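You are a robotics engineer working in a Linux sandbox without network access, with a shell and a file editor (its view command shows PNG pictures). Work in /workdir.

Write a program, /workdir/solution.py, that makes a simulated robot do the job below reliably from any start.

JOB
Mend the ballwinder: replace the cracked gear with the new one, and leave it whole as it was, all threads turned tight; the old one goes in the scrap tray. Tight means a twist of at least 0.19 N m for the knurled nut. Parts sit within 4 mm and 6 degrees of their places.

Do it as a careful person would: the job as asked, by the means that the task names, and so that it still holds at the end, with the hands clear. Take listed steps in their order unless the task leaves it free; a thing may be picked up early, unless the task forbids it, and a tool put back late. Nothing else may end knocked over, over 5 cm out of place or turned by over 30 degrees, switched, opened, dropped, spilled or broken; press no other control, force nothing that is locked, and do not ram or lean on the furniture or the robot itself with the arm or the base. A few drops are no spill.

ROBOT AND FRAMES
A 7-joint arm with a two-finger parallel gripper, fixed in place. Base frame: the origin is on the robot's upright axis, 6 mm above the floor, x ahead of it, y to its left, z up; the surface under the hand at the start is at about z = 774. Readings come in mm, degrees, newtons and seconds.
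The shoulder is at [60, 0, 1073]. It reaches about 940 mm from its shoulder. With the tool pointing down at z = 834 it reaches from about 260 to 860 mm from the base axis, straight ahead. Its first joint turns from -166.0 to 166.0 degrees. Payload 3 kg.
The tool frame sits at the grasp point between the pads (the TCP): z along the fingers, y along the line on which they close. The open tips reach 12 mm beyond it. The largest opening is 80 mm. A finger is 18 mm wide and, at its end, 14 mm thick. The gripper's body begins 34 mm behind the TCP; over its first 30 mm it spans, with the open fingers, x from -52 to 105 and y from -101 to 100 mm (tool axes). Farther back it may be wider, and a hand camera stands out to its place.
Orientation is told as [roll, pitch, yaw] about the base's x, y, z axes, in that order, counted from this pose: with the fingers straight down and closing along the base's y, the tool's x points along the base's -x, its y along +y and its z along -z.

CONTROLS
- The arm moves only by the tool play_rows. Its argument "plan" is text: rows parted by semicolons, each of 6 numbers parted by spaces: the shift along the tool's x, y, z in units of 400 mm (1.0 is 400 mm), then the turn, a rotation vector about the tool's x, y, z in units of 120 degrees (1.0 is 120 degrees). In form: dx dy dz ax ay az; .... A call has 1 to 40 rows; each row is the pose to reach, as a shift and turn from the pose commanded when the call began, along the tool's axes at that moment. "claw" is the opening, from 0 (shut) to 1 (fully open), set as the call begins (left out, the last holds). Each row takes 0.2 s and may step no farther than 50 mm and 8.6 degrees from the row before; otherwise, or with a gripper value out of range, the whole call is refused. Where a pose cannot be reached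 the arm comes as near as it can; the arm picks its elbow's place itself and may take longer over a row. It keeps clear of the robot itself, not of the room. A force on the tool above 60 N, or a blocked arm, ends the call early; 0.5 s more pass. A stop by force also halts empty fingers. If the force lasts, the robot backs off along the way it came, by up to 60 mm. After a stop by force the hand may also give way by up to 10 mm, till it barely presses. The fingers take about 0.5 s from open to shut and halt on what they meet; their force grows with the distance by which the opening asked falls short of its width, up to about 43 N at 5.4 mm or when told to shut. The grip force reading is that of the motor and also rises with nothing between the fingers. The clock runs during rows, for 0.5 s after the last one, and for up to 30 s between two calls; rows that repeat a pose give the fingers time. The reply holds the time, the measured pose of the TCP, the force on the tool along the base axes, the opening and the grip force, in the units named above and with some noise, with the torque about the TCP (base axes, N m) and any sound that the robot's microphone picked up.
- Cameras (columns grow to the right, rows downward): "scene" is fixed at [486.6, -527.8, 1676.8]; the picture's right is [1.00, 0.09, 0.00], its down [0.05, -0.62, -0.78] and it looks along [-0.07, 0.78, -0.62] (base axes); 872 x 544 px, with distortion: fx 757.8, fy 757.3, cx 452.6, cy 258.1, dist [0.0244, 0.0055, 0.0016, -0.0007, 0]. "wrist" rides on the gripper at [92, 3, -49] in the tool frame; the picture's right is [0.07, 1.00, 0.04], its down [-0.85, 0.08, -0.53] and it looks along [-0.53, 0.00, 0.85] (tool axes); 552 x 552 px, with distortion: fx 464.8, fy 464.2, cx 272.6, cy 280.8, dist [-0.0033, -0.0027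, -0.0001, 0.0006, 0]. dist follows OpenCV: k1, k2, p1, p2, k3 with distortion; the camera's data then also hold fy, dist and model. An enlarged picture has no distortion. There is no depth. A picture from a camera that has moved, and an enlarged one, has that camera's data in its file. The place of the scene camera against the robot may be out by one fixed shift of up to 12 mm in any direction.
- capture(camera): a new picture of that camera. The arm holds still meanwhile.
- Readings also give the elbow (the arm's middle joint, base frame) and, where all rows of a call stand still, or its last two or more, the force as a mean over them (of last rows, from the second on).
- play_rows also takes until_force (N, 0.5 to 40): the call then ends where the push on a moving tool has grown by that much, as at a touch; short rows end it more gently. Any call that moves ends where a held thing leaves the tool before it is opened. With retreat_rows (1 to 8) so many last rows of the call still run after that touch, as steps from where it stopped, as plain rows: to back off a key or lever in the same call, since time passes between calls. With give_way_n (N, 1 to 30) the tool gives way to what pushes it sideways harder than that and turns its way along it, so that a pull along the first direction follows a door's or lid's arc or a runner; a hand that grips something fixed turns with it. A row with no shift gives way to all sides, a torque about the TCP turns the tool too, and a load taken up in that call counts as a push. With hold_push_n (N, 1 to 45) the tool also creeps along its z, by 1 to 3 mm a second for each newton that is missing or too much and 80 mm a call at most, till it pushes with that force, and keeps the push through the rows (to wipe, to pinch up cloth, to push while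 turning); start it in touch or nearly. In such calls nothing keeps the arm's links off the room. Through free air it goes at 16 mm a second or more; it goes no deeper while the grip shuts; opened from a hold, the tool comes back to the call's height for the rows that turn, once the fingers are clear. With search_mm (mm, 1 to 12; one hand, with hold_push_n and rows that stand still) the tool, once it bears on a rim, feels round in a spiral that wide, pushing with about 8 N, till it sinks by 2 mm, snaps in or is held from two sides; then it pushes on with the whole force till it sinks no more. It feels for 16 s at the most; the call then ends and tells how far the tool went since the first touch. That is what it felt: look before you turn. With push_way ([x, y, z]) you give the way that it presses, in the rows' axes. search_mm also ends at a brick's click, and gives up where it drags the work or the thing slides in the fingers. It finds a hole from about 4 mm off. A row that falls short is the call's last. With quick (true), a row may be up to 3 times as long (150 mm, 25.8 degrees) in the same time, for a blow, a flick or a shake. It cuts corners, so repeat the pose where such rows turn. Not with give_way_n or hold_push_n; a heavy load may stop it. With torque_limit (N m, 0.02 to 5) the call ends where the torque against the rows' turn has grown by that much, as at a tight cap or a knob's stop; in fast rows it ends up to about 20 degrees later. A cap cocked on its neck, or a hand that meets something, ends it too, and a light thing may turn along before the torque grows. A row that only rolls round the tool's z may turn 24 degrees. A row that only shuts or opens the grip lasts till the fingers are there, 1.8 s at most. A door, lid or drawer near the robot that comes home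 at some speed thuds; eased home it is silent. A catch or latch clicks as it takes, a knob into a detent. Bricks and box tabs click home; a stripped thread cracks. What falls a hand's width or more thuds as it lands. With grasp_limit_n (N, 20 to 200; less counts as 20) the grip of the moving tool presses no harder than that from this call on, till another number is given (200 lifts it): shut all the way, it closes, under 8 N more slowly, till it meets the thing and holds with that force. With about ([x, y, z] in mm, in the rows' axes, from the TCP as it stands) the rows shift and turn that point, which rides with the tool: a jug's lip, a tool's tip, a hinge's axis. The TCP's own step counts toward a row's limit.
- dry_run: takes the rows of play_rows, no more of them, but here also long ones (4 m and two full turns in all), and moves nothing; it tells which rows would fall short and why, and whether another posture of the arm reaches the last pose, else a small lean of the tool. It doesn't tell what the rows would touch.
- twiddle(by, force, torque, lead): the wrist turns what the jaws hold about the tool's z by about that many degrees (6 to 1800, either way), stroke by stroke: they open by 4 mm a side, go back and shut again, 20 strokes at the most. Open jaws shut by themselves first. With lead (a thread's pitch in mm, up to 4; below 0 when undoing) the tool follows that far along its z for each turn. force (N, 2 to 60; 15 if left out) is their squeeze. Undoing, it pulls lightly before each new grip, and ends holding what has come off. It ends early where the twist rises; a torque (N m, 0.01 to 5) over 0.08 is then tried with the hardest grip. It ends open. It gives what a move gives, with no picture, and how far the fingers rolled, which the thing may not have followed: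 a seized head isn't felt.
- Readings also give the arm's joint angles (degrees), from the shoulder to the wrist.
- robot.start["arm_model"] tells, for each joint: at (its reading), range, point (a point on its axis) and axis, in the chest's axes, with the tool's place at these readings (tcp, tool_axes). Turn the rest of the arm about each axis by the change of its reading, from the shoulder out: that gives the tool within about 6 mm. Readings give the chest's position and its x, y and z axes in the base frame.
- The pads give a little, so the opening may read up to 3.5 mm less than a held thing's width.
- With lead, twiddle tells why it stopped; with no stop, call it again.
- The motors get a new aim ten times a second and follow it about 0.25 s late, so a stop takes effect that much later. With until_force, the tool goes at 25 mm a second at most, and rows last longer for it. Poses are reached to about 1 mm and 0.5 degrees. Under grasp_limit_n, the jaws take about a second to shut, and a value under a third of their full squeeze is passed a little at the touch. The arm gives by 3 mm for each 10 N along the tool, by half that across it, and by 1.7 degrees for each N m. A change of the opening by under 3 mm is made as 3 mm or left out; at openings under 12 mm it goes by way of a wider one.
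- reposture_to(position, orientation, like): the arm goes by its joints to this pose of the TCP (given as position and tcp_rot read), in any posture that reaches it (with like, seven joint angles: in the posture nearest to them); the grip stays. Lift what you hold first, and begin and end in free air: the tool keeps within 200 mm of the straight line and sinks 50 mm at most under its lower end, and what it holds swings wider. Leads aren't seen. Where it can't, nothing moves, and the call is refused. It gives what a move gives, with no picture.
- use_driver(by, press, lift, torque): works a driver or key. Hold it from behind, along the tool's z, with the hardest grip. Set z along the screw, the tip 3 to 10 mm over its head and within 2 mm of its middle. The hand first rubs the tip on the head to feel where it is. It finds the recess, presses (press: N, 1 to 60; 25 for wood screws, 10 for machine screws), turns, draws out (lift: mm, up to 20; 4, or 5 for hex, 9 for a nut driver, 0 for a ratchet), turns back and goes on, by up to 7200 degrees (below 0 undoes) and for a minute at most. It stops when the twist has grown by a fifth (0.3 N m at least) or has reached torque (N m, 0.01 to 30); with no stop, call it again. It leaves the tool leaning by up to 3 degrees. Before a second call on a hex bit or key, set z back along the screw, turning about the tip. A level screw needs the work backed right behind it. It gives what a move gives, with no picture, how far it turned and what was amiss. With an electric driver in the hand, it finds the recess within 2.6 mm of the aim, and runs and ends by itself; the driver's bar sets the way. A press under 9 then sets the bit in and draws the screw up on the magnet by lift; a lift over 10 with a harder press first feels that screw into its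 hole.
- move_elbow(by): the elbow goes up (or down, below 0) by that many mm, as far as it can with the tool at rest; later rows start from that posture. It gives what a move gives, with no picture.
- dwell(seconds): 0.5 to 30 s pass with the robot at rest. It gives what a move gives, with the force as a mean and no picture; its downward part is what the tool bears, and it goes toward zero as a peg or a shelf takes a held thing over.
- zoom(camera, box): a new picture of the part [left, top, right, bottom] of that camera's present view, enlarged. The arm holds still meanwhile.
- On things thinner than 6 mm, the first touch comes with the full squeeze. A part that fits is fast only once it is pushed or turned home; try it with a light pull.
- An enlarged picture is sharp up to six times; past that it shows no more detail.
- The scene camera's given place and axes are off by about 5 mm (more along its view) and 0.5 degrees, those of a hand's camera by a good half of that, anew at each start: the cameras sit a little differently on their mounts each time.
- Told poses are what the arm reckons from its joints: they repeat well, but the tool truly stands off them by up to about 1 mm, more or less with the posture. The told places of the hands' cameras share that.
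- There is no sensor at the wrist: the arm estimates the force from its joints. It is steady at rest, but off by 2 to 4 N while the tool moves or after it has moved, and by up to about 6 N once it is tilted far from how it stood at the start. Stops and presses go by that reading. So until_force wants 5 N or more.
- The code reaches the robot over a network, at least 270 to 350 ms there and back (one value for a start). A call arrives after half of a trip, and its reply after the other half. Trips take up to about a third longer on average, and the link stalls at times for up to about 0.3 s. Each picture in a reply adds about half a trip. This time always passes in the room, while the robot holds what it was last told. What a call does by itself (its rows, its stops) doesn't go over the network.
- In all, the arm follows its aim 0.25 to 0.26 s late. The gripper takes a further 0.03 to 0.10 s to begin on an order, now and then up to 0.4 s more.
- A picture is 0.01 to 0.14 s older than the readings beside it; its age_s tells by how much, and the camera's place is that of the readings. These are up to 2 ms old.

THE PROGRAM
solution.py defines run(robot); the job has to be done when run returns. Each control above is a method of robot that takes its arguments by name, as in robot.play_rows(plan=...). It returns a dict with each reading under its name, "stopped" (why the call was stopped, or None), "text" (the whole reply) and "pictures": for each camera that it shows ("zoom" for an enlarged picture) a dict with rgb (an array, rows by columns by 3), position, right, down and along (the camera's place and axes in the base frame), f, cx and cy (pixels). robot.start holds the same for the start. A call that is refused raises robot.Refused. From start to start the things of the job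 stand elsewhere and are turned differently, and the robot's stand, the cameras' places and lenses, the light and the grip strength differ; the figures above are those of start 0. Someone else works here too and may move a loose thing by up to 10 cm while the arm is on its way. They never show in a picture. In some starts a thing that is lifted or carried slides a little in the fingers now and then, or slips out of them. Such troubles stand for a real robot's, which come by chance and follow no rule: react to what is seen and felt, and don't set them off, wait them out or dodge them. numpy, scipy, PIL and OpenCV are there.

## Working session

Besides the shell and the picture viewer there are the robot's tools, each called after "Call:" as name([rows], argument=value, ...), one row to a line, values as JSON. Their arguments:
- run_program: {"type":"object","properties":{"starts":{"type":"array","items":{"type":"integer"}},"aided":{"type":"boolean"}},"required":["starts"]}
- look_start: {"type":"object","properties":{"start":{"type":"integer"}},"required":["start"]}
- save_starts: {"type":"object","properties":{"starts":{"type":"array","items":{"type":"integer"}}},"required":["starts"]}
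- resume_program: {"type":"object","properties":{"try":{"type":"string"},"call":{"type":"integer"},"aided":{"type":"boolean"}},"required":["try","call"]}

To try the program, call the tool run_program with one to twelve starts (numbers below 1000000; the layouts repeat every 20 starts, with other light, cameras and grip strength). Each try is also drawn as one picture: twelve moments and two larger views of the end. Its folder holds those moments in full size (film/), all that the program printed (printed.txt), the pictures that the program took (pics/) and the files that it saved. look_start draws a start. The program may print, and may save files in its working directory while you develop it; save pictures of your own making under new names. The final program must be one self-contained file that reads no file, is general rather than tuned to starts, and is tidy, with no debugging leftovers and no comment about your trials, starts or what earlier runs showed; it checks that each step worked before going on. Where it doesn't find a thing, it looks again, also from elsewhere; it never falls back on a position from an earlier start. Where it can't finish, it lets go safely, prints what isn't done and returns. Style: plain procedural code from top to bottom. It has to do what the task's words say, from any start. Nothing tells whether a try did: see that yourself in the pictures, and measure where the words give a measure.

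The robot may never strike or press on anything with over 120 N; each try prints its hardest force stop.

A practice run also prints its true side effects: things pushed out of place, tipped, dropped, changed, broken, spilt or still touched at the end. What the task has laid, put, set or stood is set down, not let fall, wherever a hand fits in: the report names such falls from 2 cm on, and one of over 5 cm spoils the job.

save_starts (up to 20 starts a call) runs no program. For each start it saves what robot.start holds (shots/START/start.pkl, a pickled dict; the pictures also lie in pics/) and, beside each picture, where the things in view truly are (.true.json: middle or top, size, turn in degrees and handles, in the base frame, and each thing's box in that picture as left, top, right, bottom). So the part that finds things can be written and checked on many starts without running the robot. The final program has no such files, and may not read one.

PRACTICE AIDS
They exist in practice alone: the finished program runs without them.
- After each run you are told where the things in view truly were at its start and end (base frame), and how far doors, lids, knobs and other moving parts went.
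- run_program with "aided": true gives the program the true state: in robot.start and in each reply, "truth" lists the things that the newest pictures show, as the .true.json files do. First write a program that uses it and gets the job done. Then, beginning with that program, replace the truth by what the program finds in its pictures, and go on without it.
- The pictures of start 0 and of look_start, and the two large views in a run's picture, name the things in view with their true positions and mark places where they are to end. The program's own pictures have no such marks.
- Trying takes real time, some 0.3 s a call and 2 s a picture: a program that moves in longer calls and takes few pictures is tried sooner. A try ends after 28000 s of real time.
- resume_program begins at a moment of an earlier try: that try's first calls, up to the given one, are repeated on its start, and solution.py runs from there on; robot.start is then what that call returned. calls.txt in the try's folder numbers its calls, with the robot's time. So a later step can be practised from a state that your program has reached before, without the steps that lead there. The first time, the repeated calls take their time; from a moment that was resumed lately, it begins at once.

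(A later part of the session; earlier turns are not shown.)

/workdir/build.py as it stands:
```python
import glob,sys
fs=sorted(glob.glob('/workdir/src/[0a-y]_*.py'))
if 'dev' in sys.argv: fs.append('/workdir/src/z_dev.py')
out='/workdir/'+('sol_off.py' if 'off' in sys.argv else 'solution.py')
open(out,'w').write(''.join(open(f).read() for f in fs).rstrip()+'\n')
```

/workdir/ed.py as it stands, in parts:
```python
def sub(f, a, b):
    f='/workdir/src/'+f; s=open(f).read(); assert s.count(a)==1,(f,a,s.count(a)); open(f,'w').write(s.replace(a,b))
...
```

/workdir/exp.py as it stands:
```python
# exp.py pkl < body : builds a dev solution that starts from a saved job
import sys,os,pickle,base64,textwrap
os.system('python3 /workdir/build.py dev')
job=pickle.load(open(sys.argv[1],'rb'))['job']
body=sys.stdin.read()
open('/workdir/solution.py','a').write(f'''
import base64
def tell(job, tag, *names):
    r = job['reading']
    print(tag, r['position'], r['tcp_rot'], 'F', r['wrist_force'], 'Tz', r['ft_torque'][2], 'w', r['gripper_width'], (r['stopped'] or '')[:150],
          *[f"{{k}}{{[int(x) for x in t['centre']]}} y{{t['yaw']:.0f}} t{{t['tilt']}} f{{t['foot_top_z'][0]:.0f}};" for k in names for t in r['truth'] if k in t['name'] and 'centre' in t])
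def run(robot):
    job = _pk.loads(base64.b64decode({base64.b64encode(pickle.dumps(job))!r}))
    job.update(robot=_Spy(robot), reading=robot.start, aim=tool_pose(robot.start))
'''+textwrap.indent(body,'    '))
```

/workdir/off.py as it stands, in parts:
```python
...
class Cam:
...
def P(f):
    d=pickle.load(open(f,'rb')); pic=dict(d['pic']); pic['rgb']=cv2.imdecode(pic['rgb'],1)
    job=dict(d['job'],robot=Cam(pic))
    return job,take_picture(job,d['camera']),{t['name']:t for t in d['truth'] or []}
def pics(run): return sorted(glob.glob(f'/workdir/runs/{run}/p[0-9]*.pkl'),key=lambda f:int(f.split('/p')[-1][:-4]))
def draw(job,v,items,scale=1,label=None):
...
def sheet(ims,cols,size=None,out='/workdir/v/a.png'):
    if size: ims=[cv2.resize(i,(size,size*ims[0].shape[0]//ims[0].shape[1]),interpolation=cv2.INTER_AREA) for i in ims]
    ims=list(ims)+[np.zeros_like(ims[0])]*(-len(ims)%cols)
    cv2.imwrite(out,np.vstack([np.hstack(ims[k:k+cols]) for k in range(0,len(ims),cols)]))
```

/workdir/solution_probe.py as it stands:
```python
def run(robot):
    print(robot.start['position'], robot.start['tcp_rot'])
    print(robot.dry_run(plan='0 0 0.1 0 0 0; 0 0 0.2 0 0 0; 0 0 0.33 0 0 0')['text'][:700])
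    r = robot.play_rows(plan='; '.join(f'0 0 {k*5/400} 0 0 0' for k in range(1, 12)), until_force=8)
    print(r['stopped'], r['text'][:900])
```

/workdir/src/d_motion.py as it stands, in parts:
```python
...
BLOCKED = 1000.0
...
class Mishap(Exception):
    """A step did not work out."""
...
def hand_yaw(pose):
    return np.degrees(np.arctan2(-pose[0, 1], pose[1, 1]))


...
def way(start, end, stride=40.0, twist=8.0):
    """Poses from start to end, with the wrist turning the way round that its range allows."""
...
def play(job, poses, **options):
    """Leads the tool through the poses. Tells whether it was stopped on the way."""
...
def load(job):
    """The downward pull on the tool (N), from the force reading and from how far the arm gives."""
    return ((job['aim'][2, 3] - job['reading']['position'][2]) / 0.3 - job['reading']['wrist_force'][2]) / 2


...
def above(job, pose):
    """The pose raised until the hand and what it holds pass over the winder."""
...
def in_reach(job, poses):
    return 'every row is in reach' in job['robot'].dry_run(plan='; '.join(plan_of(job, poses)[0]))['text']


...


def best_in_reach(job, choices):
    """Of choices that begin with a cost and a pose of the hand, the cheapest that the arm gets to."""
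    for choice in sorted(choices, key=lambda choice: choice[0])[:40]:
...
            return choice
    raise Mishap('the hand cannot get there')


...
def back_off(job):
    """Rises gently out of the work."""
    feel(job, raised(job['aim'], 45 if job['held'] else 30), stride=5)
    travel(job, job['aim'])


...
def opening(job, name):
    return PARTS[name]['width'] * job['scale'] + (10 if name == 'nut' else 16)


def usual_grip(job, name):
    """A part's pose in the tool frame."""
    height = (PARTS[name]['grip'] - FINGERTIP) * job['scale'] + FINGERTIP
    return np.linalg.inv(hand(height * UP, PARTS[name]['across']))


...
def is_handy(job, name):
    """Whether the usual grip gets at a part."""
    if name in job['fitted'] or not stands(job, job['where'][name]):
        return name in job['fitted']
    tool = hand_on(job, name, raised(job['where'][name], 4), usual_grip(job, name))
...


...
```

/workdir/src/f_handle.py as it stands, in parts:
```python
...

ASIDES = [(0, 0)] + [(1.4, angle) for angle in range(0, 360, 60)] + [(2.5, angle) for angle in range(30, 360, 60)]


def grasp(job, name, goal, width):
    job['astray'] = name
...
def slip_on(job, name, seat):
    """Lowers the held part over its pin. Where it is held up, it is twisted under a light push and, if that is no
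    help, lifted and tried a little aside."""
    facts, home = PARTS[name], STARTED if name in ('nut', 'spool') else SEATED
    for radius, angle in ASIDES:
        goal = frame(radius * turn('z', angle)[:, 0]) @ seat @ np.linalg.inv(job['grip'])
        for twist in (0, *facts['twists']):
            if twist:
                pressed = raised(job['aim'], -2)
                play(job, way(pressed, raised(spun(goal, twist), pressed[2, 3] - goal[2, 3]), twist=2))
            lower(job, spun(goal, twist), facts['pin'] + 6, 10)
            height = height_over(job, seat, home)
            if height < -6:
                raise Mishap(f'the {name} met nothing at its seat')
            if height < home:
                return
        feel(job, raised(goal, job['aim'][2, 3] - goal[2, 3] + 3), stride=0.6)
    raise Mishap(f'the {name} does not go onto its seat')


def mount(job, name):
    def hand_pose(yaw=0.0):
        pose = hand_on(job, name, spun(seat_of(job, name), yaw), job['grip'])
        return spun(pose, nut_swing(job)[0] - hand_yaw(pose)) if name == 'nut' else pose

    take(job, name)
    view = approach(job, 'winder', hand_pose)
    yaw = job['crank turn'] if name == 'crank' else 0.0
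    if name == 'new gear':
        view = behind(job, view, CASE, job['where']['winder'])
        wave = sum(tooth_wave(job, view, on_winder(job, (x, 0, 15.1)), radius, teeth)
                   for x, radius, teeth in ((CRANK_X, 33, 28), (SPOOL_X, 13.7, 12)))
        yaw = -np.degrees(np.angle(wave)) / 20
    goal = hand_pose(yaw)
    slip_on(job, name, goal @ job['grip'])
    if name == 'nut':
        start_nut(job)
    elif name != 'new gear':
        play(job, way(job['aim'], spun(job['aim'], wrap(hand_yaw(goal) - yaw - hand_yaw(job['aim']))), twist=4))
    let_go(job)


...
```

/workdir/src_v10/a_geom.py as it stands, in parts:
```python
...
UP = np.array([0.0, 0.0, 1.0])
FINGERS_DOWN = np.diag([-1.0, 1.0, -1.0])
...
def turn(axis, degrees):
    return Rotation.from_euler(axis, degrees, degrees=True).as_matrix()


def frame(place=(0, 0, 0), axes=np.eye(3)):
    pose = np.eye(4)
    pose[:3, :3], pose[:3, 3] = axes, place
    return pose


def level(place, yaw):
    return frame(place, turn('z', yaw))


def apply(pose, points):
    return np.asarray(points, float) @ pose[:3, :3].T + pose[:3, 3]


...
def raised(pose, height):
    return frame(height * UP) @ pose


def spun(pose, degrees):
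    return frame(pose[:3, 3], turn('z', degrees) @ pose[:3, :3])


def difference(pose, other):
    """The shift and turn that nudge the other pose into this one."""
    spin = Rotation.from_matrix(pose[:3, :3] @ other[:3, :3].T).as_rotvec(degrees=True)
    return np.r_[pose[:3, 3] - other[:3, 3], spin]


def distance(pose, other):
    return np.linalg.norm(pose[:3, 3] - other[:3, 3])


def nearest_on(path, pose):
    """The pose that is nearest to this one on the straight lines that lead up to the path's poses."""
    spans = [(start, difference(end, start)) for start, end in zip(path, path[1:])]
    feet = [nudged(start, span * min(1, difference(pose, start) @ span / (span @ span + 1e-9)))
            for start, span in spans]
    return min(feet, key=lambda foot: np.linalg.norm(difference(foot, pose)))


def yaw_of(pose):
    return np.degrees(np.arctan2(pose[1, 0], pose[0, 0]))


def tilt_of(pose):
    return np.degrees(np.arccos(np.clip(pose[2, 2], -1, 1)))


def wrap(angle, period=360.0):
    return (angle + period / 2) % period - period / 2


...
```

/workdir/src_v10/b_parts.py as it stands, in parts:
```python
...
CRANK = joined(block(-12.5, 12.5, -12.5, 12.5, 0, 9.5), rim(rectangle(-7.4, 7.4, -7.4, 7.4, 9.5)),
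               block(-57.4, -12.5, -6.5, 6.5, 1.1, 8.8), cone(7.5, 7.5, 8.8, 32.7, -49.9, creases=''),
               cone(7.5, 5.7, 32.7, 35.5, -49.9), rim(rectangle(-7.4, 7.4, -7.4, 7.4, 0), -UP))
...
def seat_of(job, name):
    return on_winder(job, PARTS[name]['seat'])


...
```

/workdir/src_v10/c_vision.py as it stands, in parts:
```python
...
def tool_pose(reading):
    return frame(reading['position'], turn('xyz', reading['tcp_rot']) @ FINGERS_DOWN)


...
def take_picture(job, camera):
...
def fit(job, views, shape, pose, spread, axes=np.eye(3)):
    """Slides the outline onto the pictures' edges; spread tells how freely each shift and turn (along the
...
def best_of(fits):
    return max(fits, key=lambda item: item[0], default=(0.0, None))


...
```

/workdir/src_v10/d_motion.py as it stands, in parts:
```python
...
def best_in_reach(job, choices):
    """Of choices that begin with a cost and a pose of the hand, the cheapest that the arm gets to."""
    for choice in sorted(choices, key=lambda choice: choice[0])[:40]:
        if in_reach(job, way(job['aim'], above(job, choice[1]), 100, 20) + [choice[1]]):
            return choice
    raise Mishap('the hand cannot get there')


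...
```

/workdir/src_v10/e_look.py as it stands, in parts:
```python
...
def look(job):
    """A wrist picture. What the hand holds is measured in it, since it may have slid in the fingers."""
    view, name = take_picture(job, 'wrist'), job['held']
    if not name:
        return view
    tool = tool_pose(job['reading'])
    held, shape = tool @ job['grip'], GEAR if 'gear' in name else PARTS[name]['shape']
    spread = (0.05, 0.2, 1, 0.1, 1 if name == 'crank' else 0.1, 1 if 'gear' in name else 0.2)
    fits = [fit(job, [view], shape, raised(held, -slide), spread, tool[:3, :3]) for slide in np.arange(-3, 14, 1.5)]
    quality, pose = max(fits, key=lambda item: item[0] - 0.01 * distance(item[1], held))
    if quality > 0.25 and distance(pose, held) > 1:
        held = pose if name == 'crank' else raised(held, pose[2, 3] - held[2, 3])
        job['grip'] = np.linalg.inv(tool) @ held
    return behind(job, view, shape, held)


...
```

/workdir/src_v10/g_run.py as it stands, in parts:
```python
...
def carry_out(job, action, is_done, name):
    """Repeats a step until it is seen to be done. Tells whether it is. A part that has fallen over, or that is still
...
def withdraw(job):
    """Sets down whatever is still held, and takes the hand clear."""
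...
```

View /workdir/v/a.png

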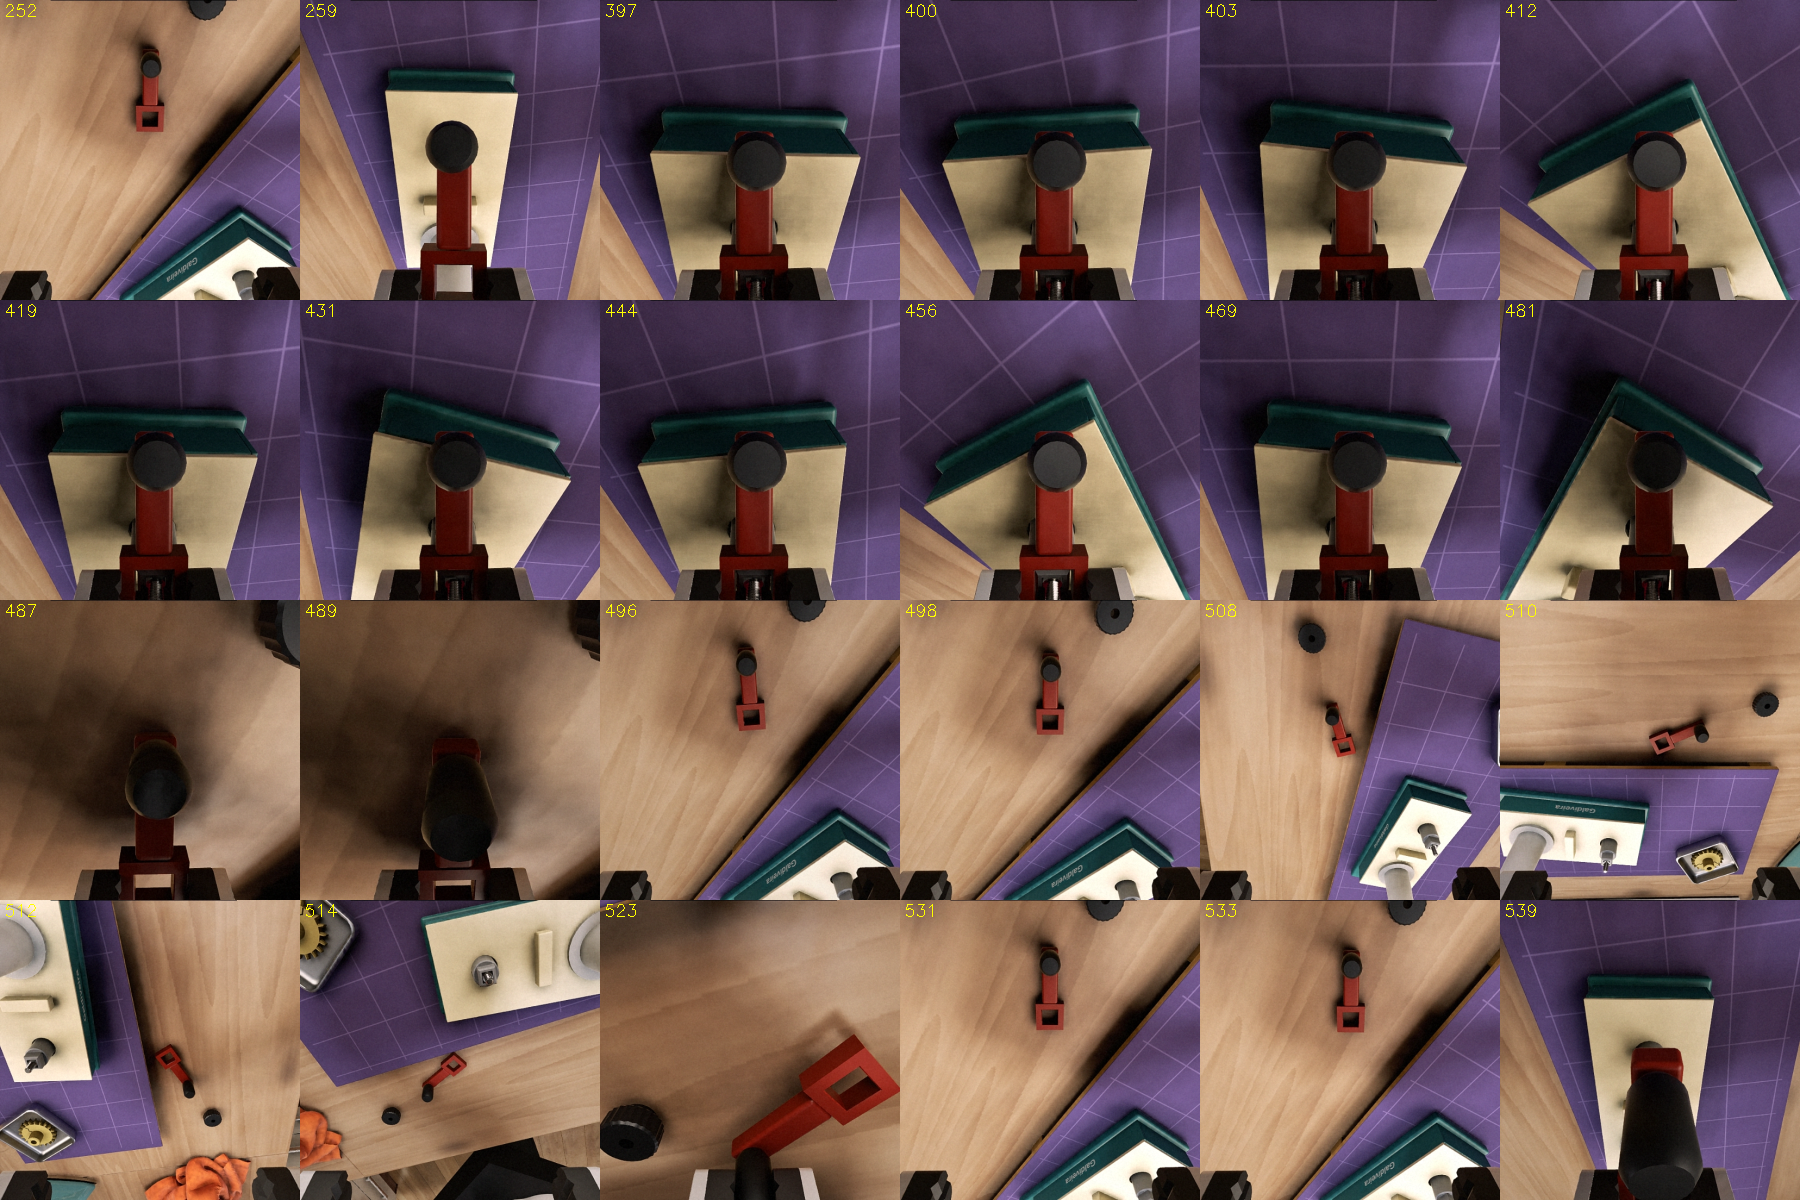

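```bash
cd /workdir && python3 - <<'E'
from ed import *
sub('d_motion.py','''def best_in_reach(job, choices):
''','''def gets_to(job, pose):
    return in_reach(job, way(job['aim'], above(job, pose), 100, 20) + [pose])


def best_in_reach(job, choices):
''')
sub('d_motion.py',"        if in_reach(job, way(job['aim'], above(job, choice[1]), 100, 20) + [choice[1]]):","        if gets_to(job, choice[1]):")
sub('d_motion.py',"tool, opening(job, name)) < BLOCKED\n","tool, opening(job, name)) < BLOCKED and gets_to(job, tool)\n")
E
diff -r src src_v10; python3 build.py dev; sed -n 1,110p src/z_dev.py | grep -n "def \|for _n" 
```

```text
diff -r src/d_motion.py src_v10/d_motion.py
148,151d147
< def gets_to(job, pose):
<     return in_reach(job, way(job['aim'], above(job, pose), 100, 20) + [pose])
< 
< 
155c151
<         if gets_to(job, choice[1]):
---
>         if in_reach(job, way(job['aim'], above(job, choice[1]), 100, 20) + [choice[1]]):
260c256
<     return awkwardness(job, obstacles(job, name), tool, opening(job, name)) < BLOCKED and gets_to(job, tool)
---
>     return awkwardness(job, obstacles(job, name), tool, opening(job, name)) < BLOCKED
6:def _truth(r):
10:    def __init__(s, robot): s.r = robot; s.start = robot.start; s.Refused = robot.Refused
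11:    def capture(s, camera):
13:    def reposture_to(s, **kw):
15:    def dry_run(s, **kw):
19:    def play_rows(s, **kw):
39:def _log(*a):
42:def take_picture(job, camera):
49:def match(job, view, shape, guess, reach, swing, *a, **k):
54:def feel(job, goal, *a, **k):
58:def done(job):
65:def run(robot):
67:def _wrap(fname, show=None):
69:    def g(job, *a, **k):
76:for _n in ('take', 'park', 'scrap', 'mount', 'seek', 'unscrew', 'screw_on', 'slip_on', 'locate', 'start_nut', 'pick_up'): _wrap(_n)
78:def survey(job):
81:def _mis(s, *a):
87:def _err(job, name, pose):
95:def travel(job, goal, **options):
```

Call:
run_program(starts=[300,301,305], aided=true)

```text
start 300: the program ran to its end; ended at 1060 s after 455 calls; force stops 0; side effects: none; picture: runs/059_start300/film.png
truly, at the start (base frame, mm): ballwinder base middle [538.0, 400.0, 839.0], turned -52.0 degrees; large gear middle [501.0, 448.0, 841.0], turned -52.0 degrees; new gear middle [640.0, 238.0, 809.0], turned 65.0 degrees; gear cover middle [531.0, 410.0, 845.0], turned -52.0 degrees; winding spool middle [560.0, 372.0, 880.0], turned -52.0 degrees; crank middle [487.0, 466.0, 876.0], turned 128.0 degrees; knurled nut middle [501.0, 448.0, 876.0], turned -52.0 degrees; scrap top [451.0, 605.0, 802.0], turned 164.0 degrees; purple project board middle [570.0, 410.0, 786.0], turned -44.0 degrees
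truly, at the end (base frame, mm): ballwinder base middle [537.0, 402.0, 839.0], turned -52.0 degrees; large gear middle [500.0, 449.0, 841.0], turned -55.0 degrees; gear cover middle [530.0, 412.0, 845.0], turned -52.0 degrees; winding spool middle [559.0, 374.0, 880.0], turned -49.0 degrees; crank middle [487.0, 467.0, 876.0], turned 125.0 degrees; knurled nut middle [500.0, 450.0, 876.0], turned 67.0 degrees; cracked gear middle [452.0, 607.0, 813.0], turned -15.0 degrees; scrap top [452.0, 606.0, 802.0], turned 164.0 degrees; purple project board middle [570.0, 411.0, 786.0], turned -44.0 degrees; scrap tray middle [452.0, 606.0, 808.0], turned 164.0 degrees; ballwinder leaflet middle [715.0, 714.0, 907.0], turned -44.0 degrees; starch bottle trigger middle [929.0, 520.0, 955.0], turned to -0.0 degrees (shut 0.0, open 20.0)
truly, parts that move: iron heat dial turns from 0 (shut) to 270 (open) degrees: 0 at the start, 0 to 0 on the way, 0 at the end; starch bottle trigger turns from 0 (shut) to 20 (open) degrees: -0 at the start, -0 to -0 on the way, -0 at the end
scale 1.001 true 1.000 err [ 0.2 -0.2 -0.5] yaw 0.2 mount [ 1.5 -1.   6.5  0.1  0.1  0.2] board [-0. -0.] 0.1 [593. 232.] [590.0, 229.0, 24.0]
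The ballwinder is mended and the cracked gear is in the scrap tray.

start 301: the program ran to its end; ended at 906 s after 390 calls; force stops 0; side effects: none; picture: runs/059_start301/film.png
truly, at the start (base frame, mm): ballwinder base middle [491.0, 290.0, 852.0], turned -34.0 degrees; large gear middle [439.0, 325.0, 853.0], turned -34.0 degrees; new gear middle [577.0, 78.0, 821.0], turned 115.0 degrees; gear cover middle [481.0, 297.0, 857.0], turned -34.0 degrees; winding spool middle [522.0, 269.0, 894.0], turned -34.0 degrees; crank middle [420.0, 339.0, 890.0], turned 146.0 degrees; knurled nut middle [439.0, 325.0, 890.0], turned -34.0 degrees; scrap top [375.0, 484.0, 814.0], turned 130.0 degrees; scrap tray middle [375.0, 484.0, 820.0], turned 130.0 degrees; purple project board middle [505.0, 253.0, 798.0], turned -49.0 degrees; iron heat dial middle [395.0, 660.0, 865.0], turned to 0.0 degrees (shut 0.0, open 270.0); ballwinder leaflet middle [683.0, 518.0, 919.0], turned -52.0 degrees; small orange t-shirt middle [84.0, 498.0, 818.0], its own corners (two of the hem, then the upper outer ends) [[137.0, 438.0, 788.0], [86.0, 490.0, 788.0], [132.0, 597.0, 787.0], [58.0, 407.0, 787.0]], the middle of its top edge [51.0, 578.0, 791.0], 20% lying open; iron middle [383.0, 651.0, 862.0], turned 38.0 degrees
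truly, at the end (base frame, mm): ballwinder base middle [491.0, 293.0, 852.0], turned -33.0 degrees; large gear middle [439.0, 327.0, 853.0], turned -33.0 degrees; gear cover middle [480.0, 300.0, 857.0], turned -33.0 degrees; winding spool middle [522.0, 273.0, 894.0], turned -32.0 degrees; crank middle [420.0, 340.0, 890.0], turned 146.0 degrees; knurled nut middle [439.0, 327.0, 890.0], turned 30.0 degrees; cracked gear middle [376.0, 488.0, 825.0], turned 5.0 degrees; scrap top [377.0, 488.0, 814.0], turned 130.0 degrees; purple project board middle [507.0, 258.0, 798.0], turned -50.0 degrees; scrap tray middle [377.0, 488.0, 820.0], turned 130.0 degrees; ballwinder leaflet middle [683.0, 518.0, 919.0], turned -52.0 degrees; starch bottle trigger middle [834.0, 328.0, 966.0], turned to -0.0 degrees (shut 0.0, open 20.0); iron middle [383.0, 651.0, 862.0], turned 38.0 degrees
truly, parts that move: iron heat dial turns from 0 (shut) to 270 (open) degrees: 0 at the start, 0 to 0 on the way, 0 at the end; starch bottle trigger turns from 0 (shut) to 20 (open) degrees: -0 at the start, -0 to -0 on the way, -0 at the end
scale 1.035 true 1.039 err [-0.9  0.7 -0.8] yaw -0.2 mount [ 0.5  0.6 -1.1  0.   0.2 -0. ] board [-1. -1.] -0.4 [617. 228.] [616.0, 226.0, 24.0]
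The ballwinder is mended and the cracked gear is in the scrap tray.

start 305: the program ran to its end; ended at 960 s after 407 calls; force stops 0; side effects: none; picture: runs/059_start305/film.png
truly, at the start (base frame, mm): ballwinder base middle [552.0, 344.0, 835.0], turned -35.0 degrees; large gear middle [504.0, 378.0, 836.0], turned -35.0 degrees; new gear middle [648.0, 149.0, 805.0], turned -153.0 degrees; gear cover middle [542.0, 351.0, 840.0], turned -35.0 degrees; winding spool middle [581.0, 324.0, 875.0], turned -35.0 degrees; crank middle [485.0, 391.0, 871.0], turned 145.0 degrees; knurled nut middle [504.0, 378.0, 871.0], turned -35.0 degrees; scrap top [447.0, 515.0, 799.0], turned 12.0 degrees; small orange t-shirt middle [118.0, 555.0, 803.0], its own corners (two of the hem, then the upper outer ends) [[177.0, 503.0, 773.0], [120.0, 547.0, 773.0], [152.0, 659.0, 773.0], [103.0, 462.0, 773.0]], the middle of its top edge [74.0, 630.0, 777.0], 20% lying open; button blank middle [55.0, 656.0, 775.0], turned -56.0 degrees; button blank middle [15.0, 700.0, 775.0], turned -42.0 degrees; button blank middle [-29.0, 743.0, 775.0], turned -43.0 degrees; coat button middle [140.0, 779.0, 779.0], turned -33.0 degrees; coat button middle [119.0, 800.0, 779.0], turned -42.0 degrees; button dish middle [139.0, 800.0, 785.0], turned -135.0 degrees; coat button middle [161.0, 800.0, 779.0], turned -57.0 degrees
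truly, at the end (base frame, mm): ballwinder base middle [551.0, 344.0, 835.0], turned -34.0 degrees; large gear middle [502.0, 377.0, 836.0], turned -34.0 degrees; gear cover middle [542.0, 351.0, 840.0], turned -34.0 degrees; winding spool middle [581.0, 324.0, 875.0], turned -30.0 degrees; crank middle [485.0, 390.0, 871.0], turned 142.0 degrees; knurled nut middle [502.0, 377.0, 871.0], turned 6.0 degrees; cracked gear middle [448.0, 517.0, 809.0], turned 12.0 degrees; scrap top [448.0, 516.0, 799.0], turned 12.0 degrees; purple project board middle [581.0, 326.0, 783.0], turned -46.0 degrees; scrap tray middle [448.0, 516.0, 805.0], turned 12.0 degrees; ballwinder leaflet middle [709.0, 652.0, 904.0], turned -45.0 degrees; starch bottle trigger middle [898.0, 477.0, 952.0], turned to -0.0 degrees (shut 0.0, open 20.0)
truly, parts that move: iron heat dial turns from 0 (shut) to 270 (open) degrees: 0 at the start, 0 to 0 on the way, 0 at the end; starch bottle trigger turns from 0 (shut) to 20 (open) degrees: -0 at the start, -0 to -0 on the way, -0 at the end; bobbin winder start key slides from 0 (shut) to 2 (open) mm: -0 at the start, -0 to -0 on the way, -0 at the end
scale 0.982 true 0.983 err [ 0.7 -0.3  0.3] yaw -0.0 mount [ 2.1 -0.9  5.9 -0.1  0.2  0.1] board [ 1. -1.] 0.1 [588. 228.] [585.0, 225.0, 23.0]
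The ballwinder is mended and the cracked gear is in the scrap tray.
```

```bash
cd /workdir && cat > ty6.py <<'E'
from off import *
def plain(run,n):
    d=json.load(open(f'runs/{run}/pics/{n:03d}_wrist.json')); d['rgb']=cv2.imread(f'runs/{run}/pics/{n:03d}_wrist.png')[...,::-1]; return d
def scan_droop(job,view):
    tool=tool_pose(job['reading']); out=[]
    for droop in range(-45,46,15):
        g=tool@frame((0,0,8),turn('y',-droop))@frame((0,0,-8))@job['grip']
        fits=[fit(job,[view],CRANK,raised(g,-s),(0.05,0.2,1,0.1,1,0.2),tool[:3,:3]) for s in np.arange(-3,14,1.5)]
        q,p=best_of(fits); out.append('%.2f/%d'%(q,tilt_of(p)))
    return out
if __name__=='__main__':
    J=[f for f in pics('059_start300') if pickle.load(open(f,'rb'))['job']['held']=='crank']
    job,v,T=P(J[-1]); print(J[-1],scan_droop(job,v),T['crank']['tilt'])
    job['grip']=usual_grip(job,'crank'); ims=[]
    for n in (155,259,397,419,469,487,489,539):
        job['robot']=Cam(plain('056_start300',n)); v=take_picture(job,'wrist')
        tool=v['told']@np.linalg.inv(job['camera'])
        job['reading']=dict(job['reading'],position=tool[:3,3],tcp_rot=Rotation.from_matrix(tool[:3,:3]@FINGERS_DOWN).as_euler('xyz',degrees=True))
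        v=take_picture(job,'wrist'); print(n,'hand tilt %.0f z %.1f'%(180-tilt_of(tool),tool[2,3]),*scan_droop(job,v))
        j=dict(job); look(j); ims.append(draw(job,v,[(CRANK,tool@j['grip'])],label=str(n)))
    sheet(ims,4,400)
E
python3 ty6.py
cat > ty7.py <<'E'
from off import *
for run in sys.argv[1:]:
    last=None; out=[]
    for f in pics(run):
        d=pickle.load(open(f,'rb')); job=d['job']; T={t['name']:t for t in d['truth'] or []}
        if not all(k in T for k in('crank','large gear','ballwinder base')) or 'crank' not in job['fitted']: continue
        w=T['ballwinder base']['yaw']; e=np.array([wrap(T['crank']['yaw']-180-w),wrap(T['large gear']['yaw']-w)])
        tag='N' if 'nut' in job['fitted'] else 'n' if job['held']=='nut' else 'c'
        if last is None or tag!=last[0] or np.abs(e-last[1]).max()>1: out.append(f"{f.split('/p')[-1][:-4]}{tag}:{e[0]:.0f},{e[1]:.0f}"); last=(tag,e)
    print(run,'turn %.1f'%job['crank turn'],*out[1:])
E
python3 ty7.py $(ls runs | grep "^05[049]")
```

```text
/workdir/runs/059_start300/p261.pkl ['0.21/44', '0.25/30', '0.29/14', '0.45/1', '0.21/15', '0.21/30', '0.15/44'] 0
155 hand tilt 5 z 810.2 0.44/48 0.40/35 0.25/19 0.32/5 0.25/9 0.23/24 0.21/39
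259 hand tilt 0 z 950.4 0.29/45 0.45/28 0.21/14 0.30/0 0.29/14 0.46/30 0.42/44
397 hand tilt 0 z 878.1 0.37/46 0.42/30 0.24/15 0.24/1 0.34/15 0.56/28 0.36/43
419 hand tilt 1 z 878.3 0.38/46 0.52/30 0.20/15 0.23/1 0.37/15 0.55/28 0.35/43
469 hand tilt 1 z 878.3 0.36/45 0.46/30 0.22/15 0.25/1 0.32/15 0.52/27 0.37/43
487 hand tilt 1 z 804.7 0.38/46 0.34/30 0.23/15 0.27/0 0.61/15 0.31/28 0.26/43
489 hand tilt 0 z 797.2 0.44/43 0.34/30 0.24/14 0.31/0 0.27/14 0.25/29 0.22/44
539 hand tilt 0 z 951.2 0.20/44 0.24/30 0.30/15 0.46/0 0.23/15 0.20/30 0.16/44
050_start204 turn 0.7 103n:0,0 110c:0,0 238n:0,0 252N:0,0
050_start205 turn -0.1 103n:0,0 110c:0,0 231n:0,0 245N:0,0
050_start206 turn 0.1 100n:0,0 107c:0,0 250n:0,0 264N:0,0
050_start207 turn -0.1 109n:-1,-1 116c:-1,-1 237n:0,0 251N:0,0
050_start208 turn 0.4 098n:1,1 105c:1,1 226n:1,1 237N:0,0
050_start209 turn 0.4 110n:0,0 117c:0,0 238n:0,0 252N:1,1
050_start210 turn -0.5 100n:-1,-1 107c:-1,-1 224c:1,1 232n:1,1 243N:1,1 382N:-1,0
050_start211 turn 0.6 106n:1,1 113c:1,1 263c:62,3 468c:1,1 476n:1,1 511N:0,0
054_start210 turn 0.4 100n:-1,-1 107c:-1,-1 257n:-1,-1 268N:-1,-1
054_start211 turn 0.7 106n:0,0 113c:0,0 254n:1,1 283N:0,0
054_start212 turn 0.5 103n:1,0 110c:1,0 223c:-1,-1 231n:-1,-1 242N:0,-1 375N:-2,-2
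054_start213 turn -0.1 118n:0,0 125c:0,0 246n:0,0 257N:0,0 366N:-2,-1
054_start214 turn -0.1 100n:1,0 107c:1,0 228n:1,1 239N:1,1 346N:-1,0 440N:-3,-1
054_start215 turn 0.4 109n:1,1 116c:1,1 252n:0,0 263N:0,0 392N:-2,-2
054_start216 turn 0.2 109n:1,0 116c:1,0 235c:2,2 264n:2,2 275N:2,2 383N:0,0
054_start217 turn 0.1 109n:0,0 116c:0,0 283n:1,1 297N:1,1
059_start300 turn 0.6 111n:0,0 118c:0,0 271c:-2,-2 280n:-2,-2 294N:-2,-2
059_start301 turn 0.8 103n:1,1 110c:1,1 239n:0,0 250N:0,0
059_start305 turn 0.1 104n:0,0 111c:0,0 246n:1,1 260N:1,1 341N:-1,0 392N:-3,0
```

View /workdir/v/a.png

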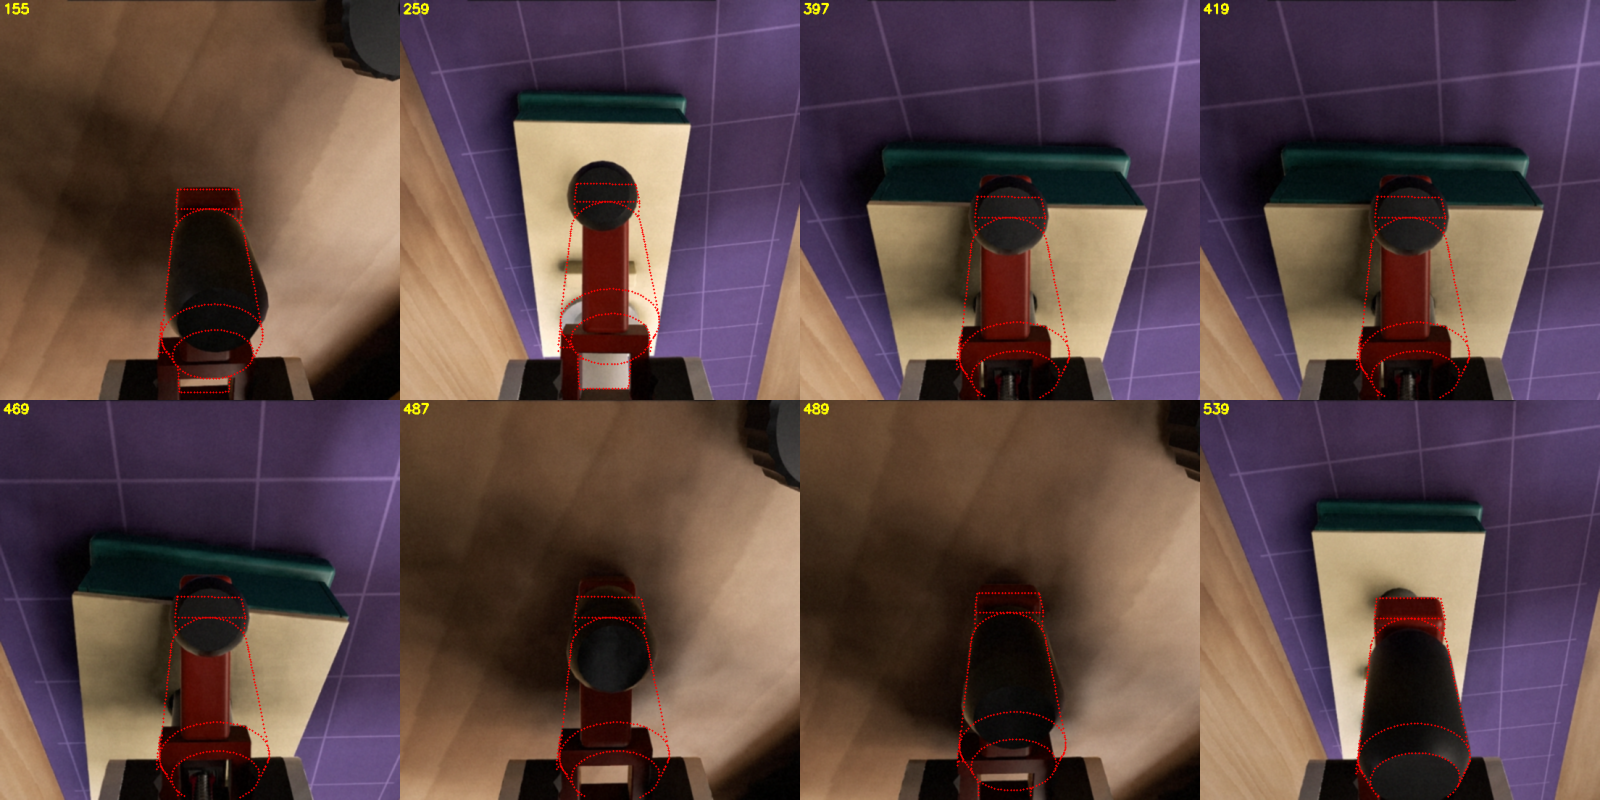

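```bash
cd /workdir && python3 - <<'E'
from ed import *
sub('e_look.py','''since it may have slid in the fingers."""''','''since it may have slid or swivelled in the fingers."""''')
sub('e_look.py','''    fits = [fit(job, [view], shape, raised(held, -slide), spread, tool[:3, :3]) for slide in np.arange(-3, 14, 1.5)]
    quality, pose = max(fits, key=lambda item: item[0] - 0.01 * distance(item[1], held))
    if quality > 0.25 and distance(pose, held) > 1:
''','''    hub, droops = level(apply(held, 5 * UP), yaw_of(held)), range(0, 43, 7) if name == 'crank' else []
    guesses = [held] + [hub @ frame(axes=turn('y', -droop)) @ frame(-5 * UP) for droop in droops]
    fits = [fit(job, [view], shape, raised(guess, -slide), spread, tool[:3, :3])
            for guess in guesses for slide in np.arange(-3, 14, 1.5)]
    quality, pose = max(fits, key=lambda item: item[0] - 0.01 * remoteness(item[1], held))
    if quality > 0.25 and remoteness(pose, held) > 1:
''')
sub('a_geom.py','''def nearest_on(''','''def remoteness(pose, other):
    """The distance, with three degrees of turn counted as another mm."""
    return np.linalg.norm(difference(pose, other) / np.repeat([1, 3], 3))


def nearest_on(''')
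sub('f_handle.py','''        for twist in (0, *facts['twists']):
''','''        if tilt_of(goal) < 168:
            raise Mishap(f'the {name} has swivelled in the fingers')
        for twist in (0, *facts['twists']):
''')
sub('f_handle.py','''    elif name != 'new gear':
        play(job, way(job['aim'], spun(job['aim'], wrap(hand_yaw(goal) - yaw - hand_yaw(job['aim']))), twist=4))
''','''    for ahead in LAST_TURNS.get(name, ()):
        back = wrap(hand_yaw(goal) - yaw + ahead - hand_yaw(job['aim']))
        play(job, way(job['aim'], spun(job['aim'], back), twist=4))
''')
sub('f_handle.py','''for angle in range(30, 360, 60)]
''','''for angle in range(30, 360, 60)]
# The yaws to which a seated part is turned in the end. The crank is left a little ahead, since the nut drags it back.
LAST_TURNS = {'cover': [0], 'spool': [0], 'crank': [-2, 4]}
''')
E
cat > ty8.py <<'E'
from ty6 import *
J=[f for f in pics('059_start300') if pickle.load(open(f,'rb'))['job']['held']=='crank']
job,v,T=P(J[-1]); job['grip']=usual_grip(job,'crank')
for n in (259,397,419,469,487,489,539):
    job['robot']=Cam(plain('056_start300',n)); v=take_picture(job,'wrist')
    tool=v['told']@np.linalg.inv(job['camera'])
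    job['reading']=dict(job['reading'],position=tool[:3,3],tcp_rot=Rotation.from_matrix(tool[:3,:3]@FINGERS_DOWN).as_euler('xyz',degrees=True))
    t=time.time(); look(job); print(n,round(tilt_of(tool@job['grip'])),'%.1fs'%(time.time()-t),end='; ')
print(); N=0
for run in sorted(os.listdir('runs')):
    if run<'040': continue
    k=0
    for f in pics(run):
        d=pickle.load(open(f,'rb'))
        if d['job']['held']!='crank' or k>3: continue
        job,v,T=P(f)
        if 'crank' not in T: continue
        k+=1; N+=1; tool=tool_pose(job['reading']); a=tilt_of(tool@job['grip']); look(job); b=tilt_of(tool@job['grip'])
        if abs(b-T['crank']['tilt'])>3.5: print(f[14:],'before %.0f after %.0f true'%(a,b),T['crank']['tilt'])
print(N)
E
python3 ty8.py
```

```text
259 35 2.2s; 397 27 2.1s; 419 25 2.1s; 469 25 2.2s; 487 15 2.2s; 489 8 2.2s; 539 1 2.1s; 
72
```

```bash
cd /workdir && cat > callof.py <<'E'
import sys,glob
run=sys.argv[1]
caps=[l.split()[0] for l in open(f'runs/{run}/calls.txt') if 'capture' in l]
P=sorted(int(f.split('/')[-1][:3]) for f in glob.glob(f'runs/{run}/pics/*.png'))[2:]
print(len(caps),len(P),[(n,caps[P.index(int(n))]) for n in sys.argv[2:]])
E
python3 callof.py 056_start300 259; python3 callof.py 056_start301 217; python3 exp.py runs/059_start300/p261.pkl <<'E'
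job['grip']=usual_grip(job,'crank')
try:
    look(job)
    slip_on(job,'crank',seat_of(job,'crank'))
except Mishap as m:
    print(m); job['failed'].append(job['aim']); back_off(job)
print(carry_out(job, mount, is_seated, 'crank'))
tell(job,'','crank','large','base')
print(carry_out(job, fasten, is_seated, 'nut'))
withdraw(job)
E
```

```text
93 93 [('259', '222')]
96 96 [('217', '184')]
```

Call:
resume_program(try="056_start300", call=222, aided=true)

```text
start 300: the program ran to its end; ended at 986 s after 199 calls; force stops 0; side effects: none; picture: runs/060_start300/film.png
truly, at the start (base frame, mm): ballwinder base middle [538.0, 400.0, 839.0], turned -52.0 degrees; large gear middle [501.0, 448.0, 841.0], turned -52.0 degrees; new gear middle [640.0, 238.0, 809.0], turned 65.0 degrees; gear cover middle [531.0, 410.0, 845.0], turned -52.0 degrees; winding spool middle [560.0, 372.0, 880.0], turned -52.0 degrees; crank middle [487.0, 466.0, 876.0], turned 128.0 degrees; knurled nut middle [501.0, 448.0, 876.0], turned -52.0 degrees; scrap top [451.0, 605.0, 802.0], turned 164.0 degrees; purple project board middle [570.0, 410.0, 786.0], turned -44.0 degrees
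truly, at the end (base frame, mm): ballwinder base middle [538.0, 402.0, 839.0], turned -52.0 degrees; large gear middle [501.0, 449.0, 841.0], turned -51.0 degrees; gear cover middle [531.0, 411.0, 845.0], turned -52.0 degrees; winding spool middle [561.0, 373.0, 880.0], turned -53.0 degrees; crank middle [487.0, 467.0, 876.0], turned 128.0 degrees; knurled nut middle [501.0, 450.0, 876.0], turned 64.0 degrees; cracked gear middle [452.0, 607.0, 813.0], turned -12.0 degrees; scrap top [452.0, 606.0, 802.0], turned 164.0 degrees; purple project board middle [570.0, 411.0, 786.0], turned -44.0 degrees; scrap tray middle [452.0, 606.0, 808.0], turned 164.0 degrees; ballwinder leaflet middle [715.0, 714.0, 907.0], turned -44.0 degrees; starch bottle trigger middle [929.0, 520.0, 955.0], turned to -0.0 degrees (shut 0.0, open 20.0)
truly, parts that move: iron heat dial turns from 0 (shut) to 270 (open) degrees: 0 at the start, 0 to 0 on the way, 0 at the end; starch bottle trigger turns from 0 (shut) to 20 (open) degrees: -0 at the start, -0 to -0 on the way, -0 at the end
call 1 the crank has swivelled in the fingers
True
 [501.4, 448.2, 949.1] [0.1, 0.1, -48.0] F [1.2, -0.9, -0.5] Tz -0.04 w 80.0  crank[486, 467, 874] y129 t8 f851; large[501, 448, 841] y-51 t0 f814; base[538, 401, 839] y-52 t0 f799;
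True
```

```bash
cd /workdir && F=$(python3 - <<'E'
from off import *
print([f for f in pics('059_start301') if (j:=pickle.load(open(f,'rb'))['job']) and 'new gear' in j['fitted'] and 'cover' not in j['fitted'] and not j['held'] and not j['astray']][0])
E
); echo $F; python3 exp.py $F <<'E'
job['astray']='cover'
print(carry_out(job, mount, is_seated, 'cover'))
print(carry_out(job, mount, is_seated, 'spool'))
print(carry_out(job, mount, is_seated, 'crank'))
tell(job,'','crank','large','base')
print(job['reading']['text'][-330:])
E
```

```text
/workdir/runs/059_start301/p182.pkl
```

Call:
resume_program(try="056_start301", call=184, aided=true)

```text
start 301: the program ran to its end; ended at 626 s after 100 calls; force stops 0; side effects: none; picture: runs/061_start301/film.png
truly, at the start (base frame, mm): ballwinder base middle [491.0, 290.0, 852.0], turned -34.0 degrees; large gear middle [439.0, 325.0, 853.0], turned -34.0 degrees; new gear middle [577.0, 78.0, 821.0], turned 115.0 degrees; gear cover middle [481.0, 297.0, 857.0], turned -34.0 degrees; winding spool middle [522.0, 269.0, 894.0], turned -34.0 degrees; crank middle [420.0, 339.0, 890.0], turned 146.0 degrees; knurled nut middle [439.0, 325.0, 890.0], turned -34.0 degrees; scrap top [375.0, 484.0, 814.0], turned 130.0 degrees; scrap tray middle [375.0, 484.0, 820.0], turned 130.0 degrees; purple project board middle [505.0, 253.0, 798.0], turned -49.0 degrees; iron heat dial middle [395.0, 660.0, 865.0], turned to 0.0 degrees (shut 0.0, open 270.0); ballwinder leaflet middle [683.0, 518.0, 919.0], turned -52.0 degrees; small orange t-shirt middle [84.0, 498.0, 818.0], its own corners (two of the hem, then the upper outer ends) [[137.0, 438.0, 788.0], [86.0, 490.0, 788.0], [132.0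, 597.0, 787.0], [58.0, 407.0, 787.0]], the middle of its top edge [51.0, 578.0, 791.0], 20% lying open; iron middle [383.0, 651.0, 862.0], turned 38.0 degrees
truly, at the end (base frame, mm): ballwinder base middle [491.0, 291.0, 852.0], turned -34.0 degrees; large gear middle [439.0, 326.0, 853.0], turned -31.0 degrees; gear cover middle [480.0, 298.0, 857.0], turned -34.0 degrees; winding spool middle [522.0, 270.0, 894.0], turned -32.0 degrees; crank middle [418.0, 338.0, 888.0], turned 149.0 degrees; knurled nut middle [188.0, 323.0, 795.0], turned -17.0 degrees; purple project board middle [505.0, 254.0, 798.0], turned -50.0 degrees; ballwinder leaflet middle [683.0, 518.0, 919.0], turned -52.0 degrees; iron middle [383.0, 651.0, 862.0], turned 38.0 degrees; starch bottle trigger middle [834.0, 328.0, 966.0], turned to -0.0 degrees (shut 0.0, open 20.0); small orange t-shirt middle [84.0, 498.0, 818.0], its own corners (two of the hem, then the upper outer ends) [[137.0, 438.0, 788.0], [86.0, 490.0, 788.0], [132.0, 597.0, 787.0], [58.0, 407.0, 787.0]], the middle of its top edge [51.0, 578.0, 791.0], 20% lying open; starch bottle middle [860.0, 312.0, 899.0], turned -33.0 degrees; tape measure middle [828.0, 164.0, 820.0], turned -99.0 degrees
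truly, parts that move: iron heat dial turns from 0 (shut) to 270 (open) degrees: 0 at the start, 0 to 0 on the way, 0 at the end; starch bottle trigger turns from 0 (shut) to 20 (open) degrees: -0 at the start, -0 to -0 on the way, -0 at the end
True
True
True
 [438.4, 326.5, 964.4] [0.1, 0.0, -29.9] F [1.1, 0.6, 1.3] Tz 0.08 w 79.9  crank[418, 338, 888] y149 t8 f864; large[439, 326, 853] y-31 t0 f826; base[491, 291, 852] y-34 t0 f810;
[1.1, 0.6, 1.3]
ft_torque: [-0.01, -0.01, 0.08]
gripper_width: 79.9
grasp_force: 0.1
joint angles: [103.2, 0.7, -62.5, 135.4, 0.9, 44.2, 70.0]
elbow: [121.9, 56.9, 1389.1]
joints allow a turn about the tool's z of: [90.0, -270.0]
chest position: [-0.0, -0.1, 1072.9]
chest axes: [[1.0, 0.0, 0.0], [0.0, 1.0, 0.0], [0.0, 0.0, 1.0]]
```

```bash
cd /workdir && rm -f solution_probe.py solution_v10.py && python3 build.py && cp -r src src_v11 && awk 'length>120' solution.py; python3 -m pyflakes solution.py 2>&1 | head -3; grep -n "open(\|pickle\|truth" solution.py; md5sum solution.py
```

```text
python3.13: No module named pyflakes
dd53fe625314aac88811480b18b1125d  solution.py
```

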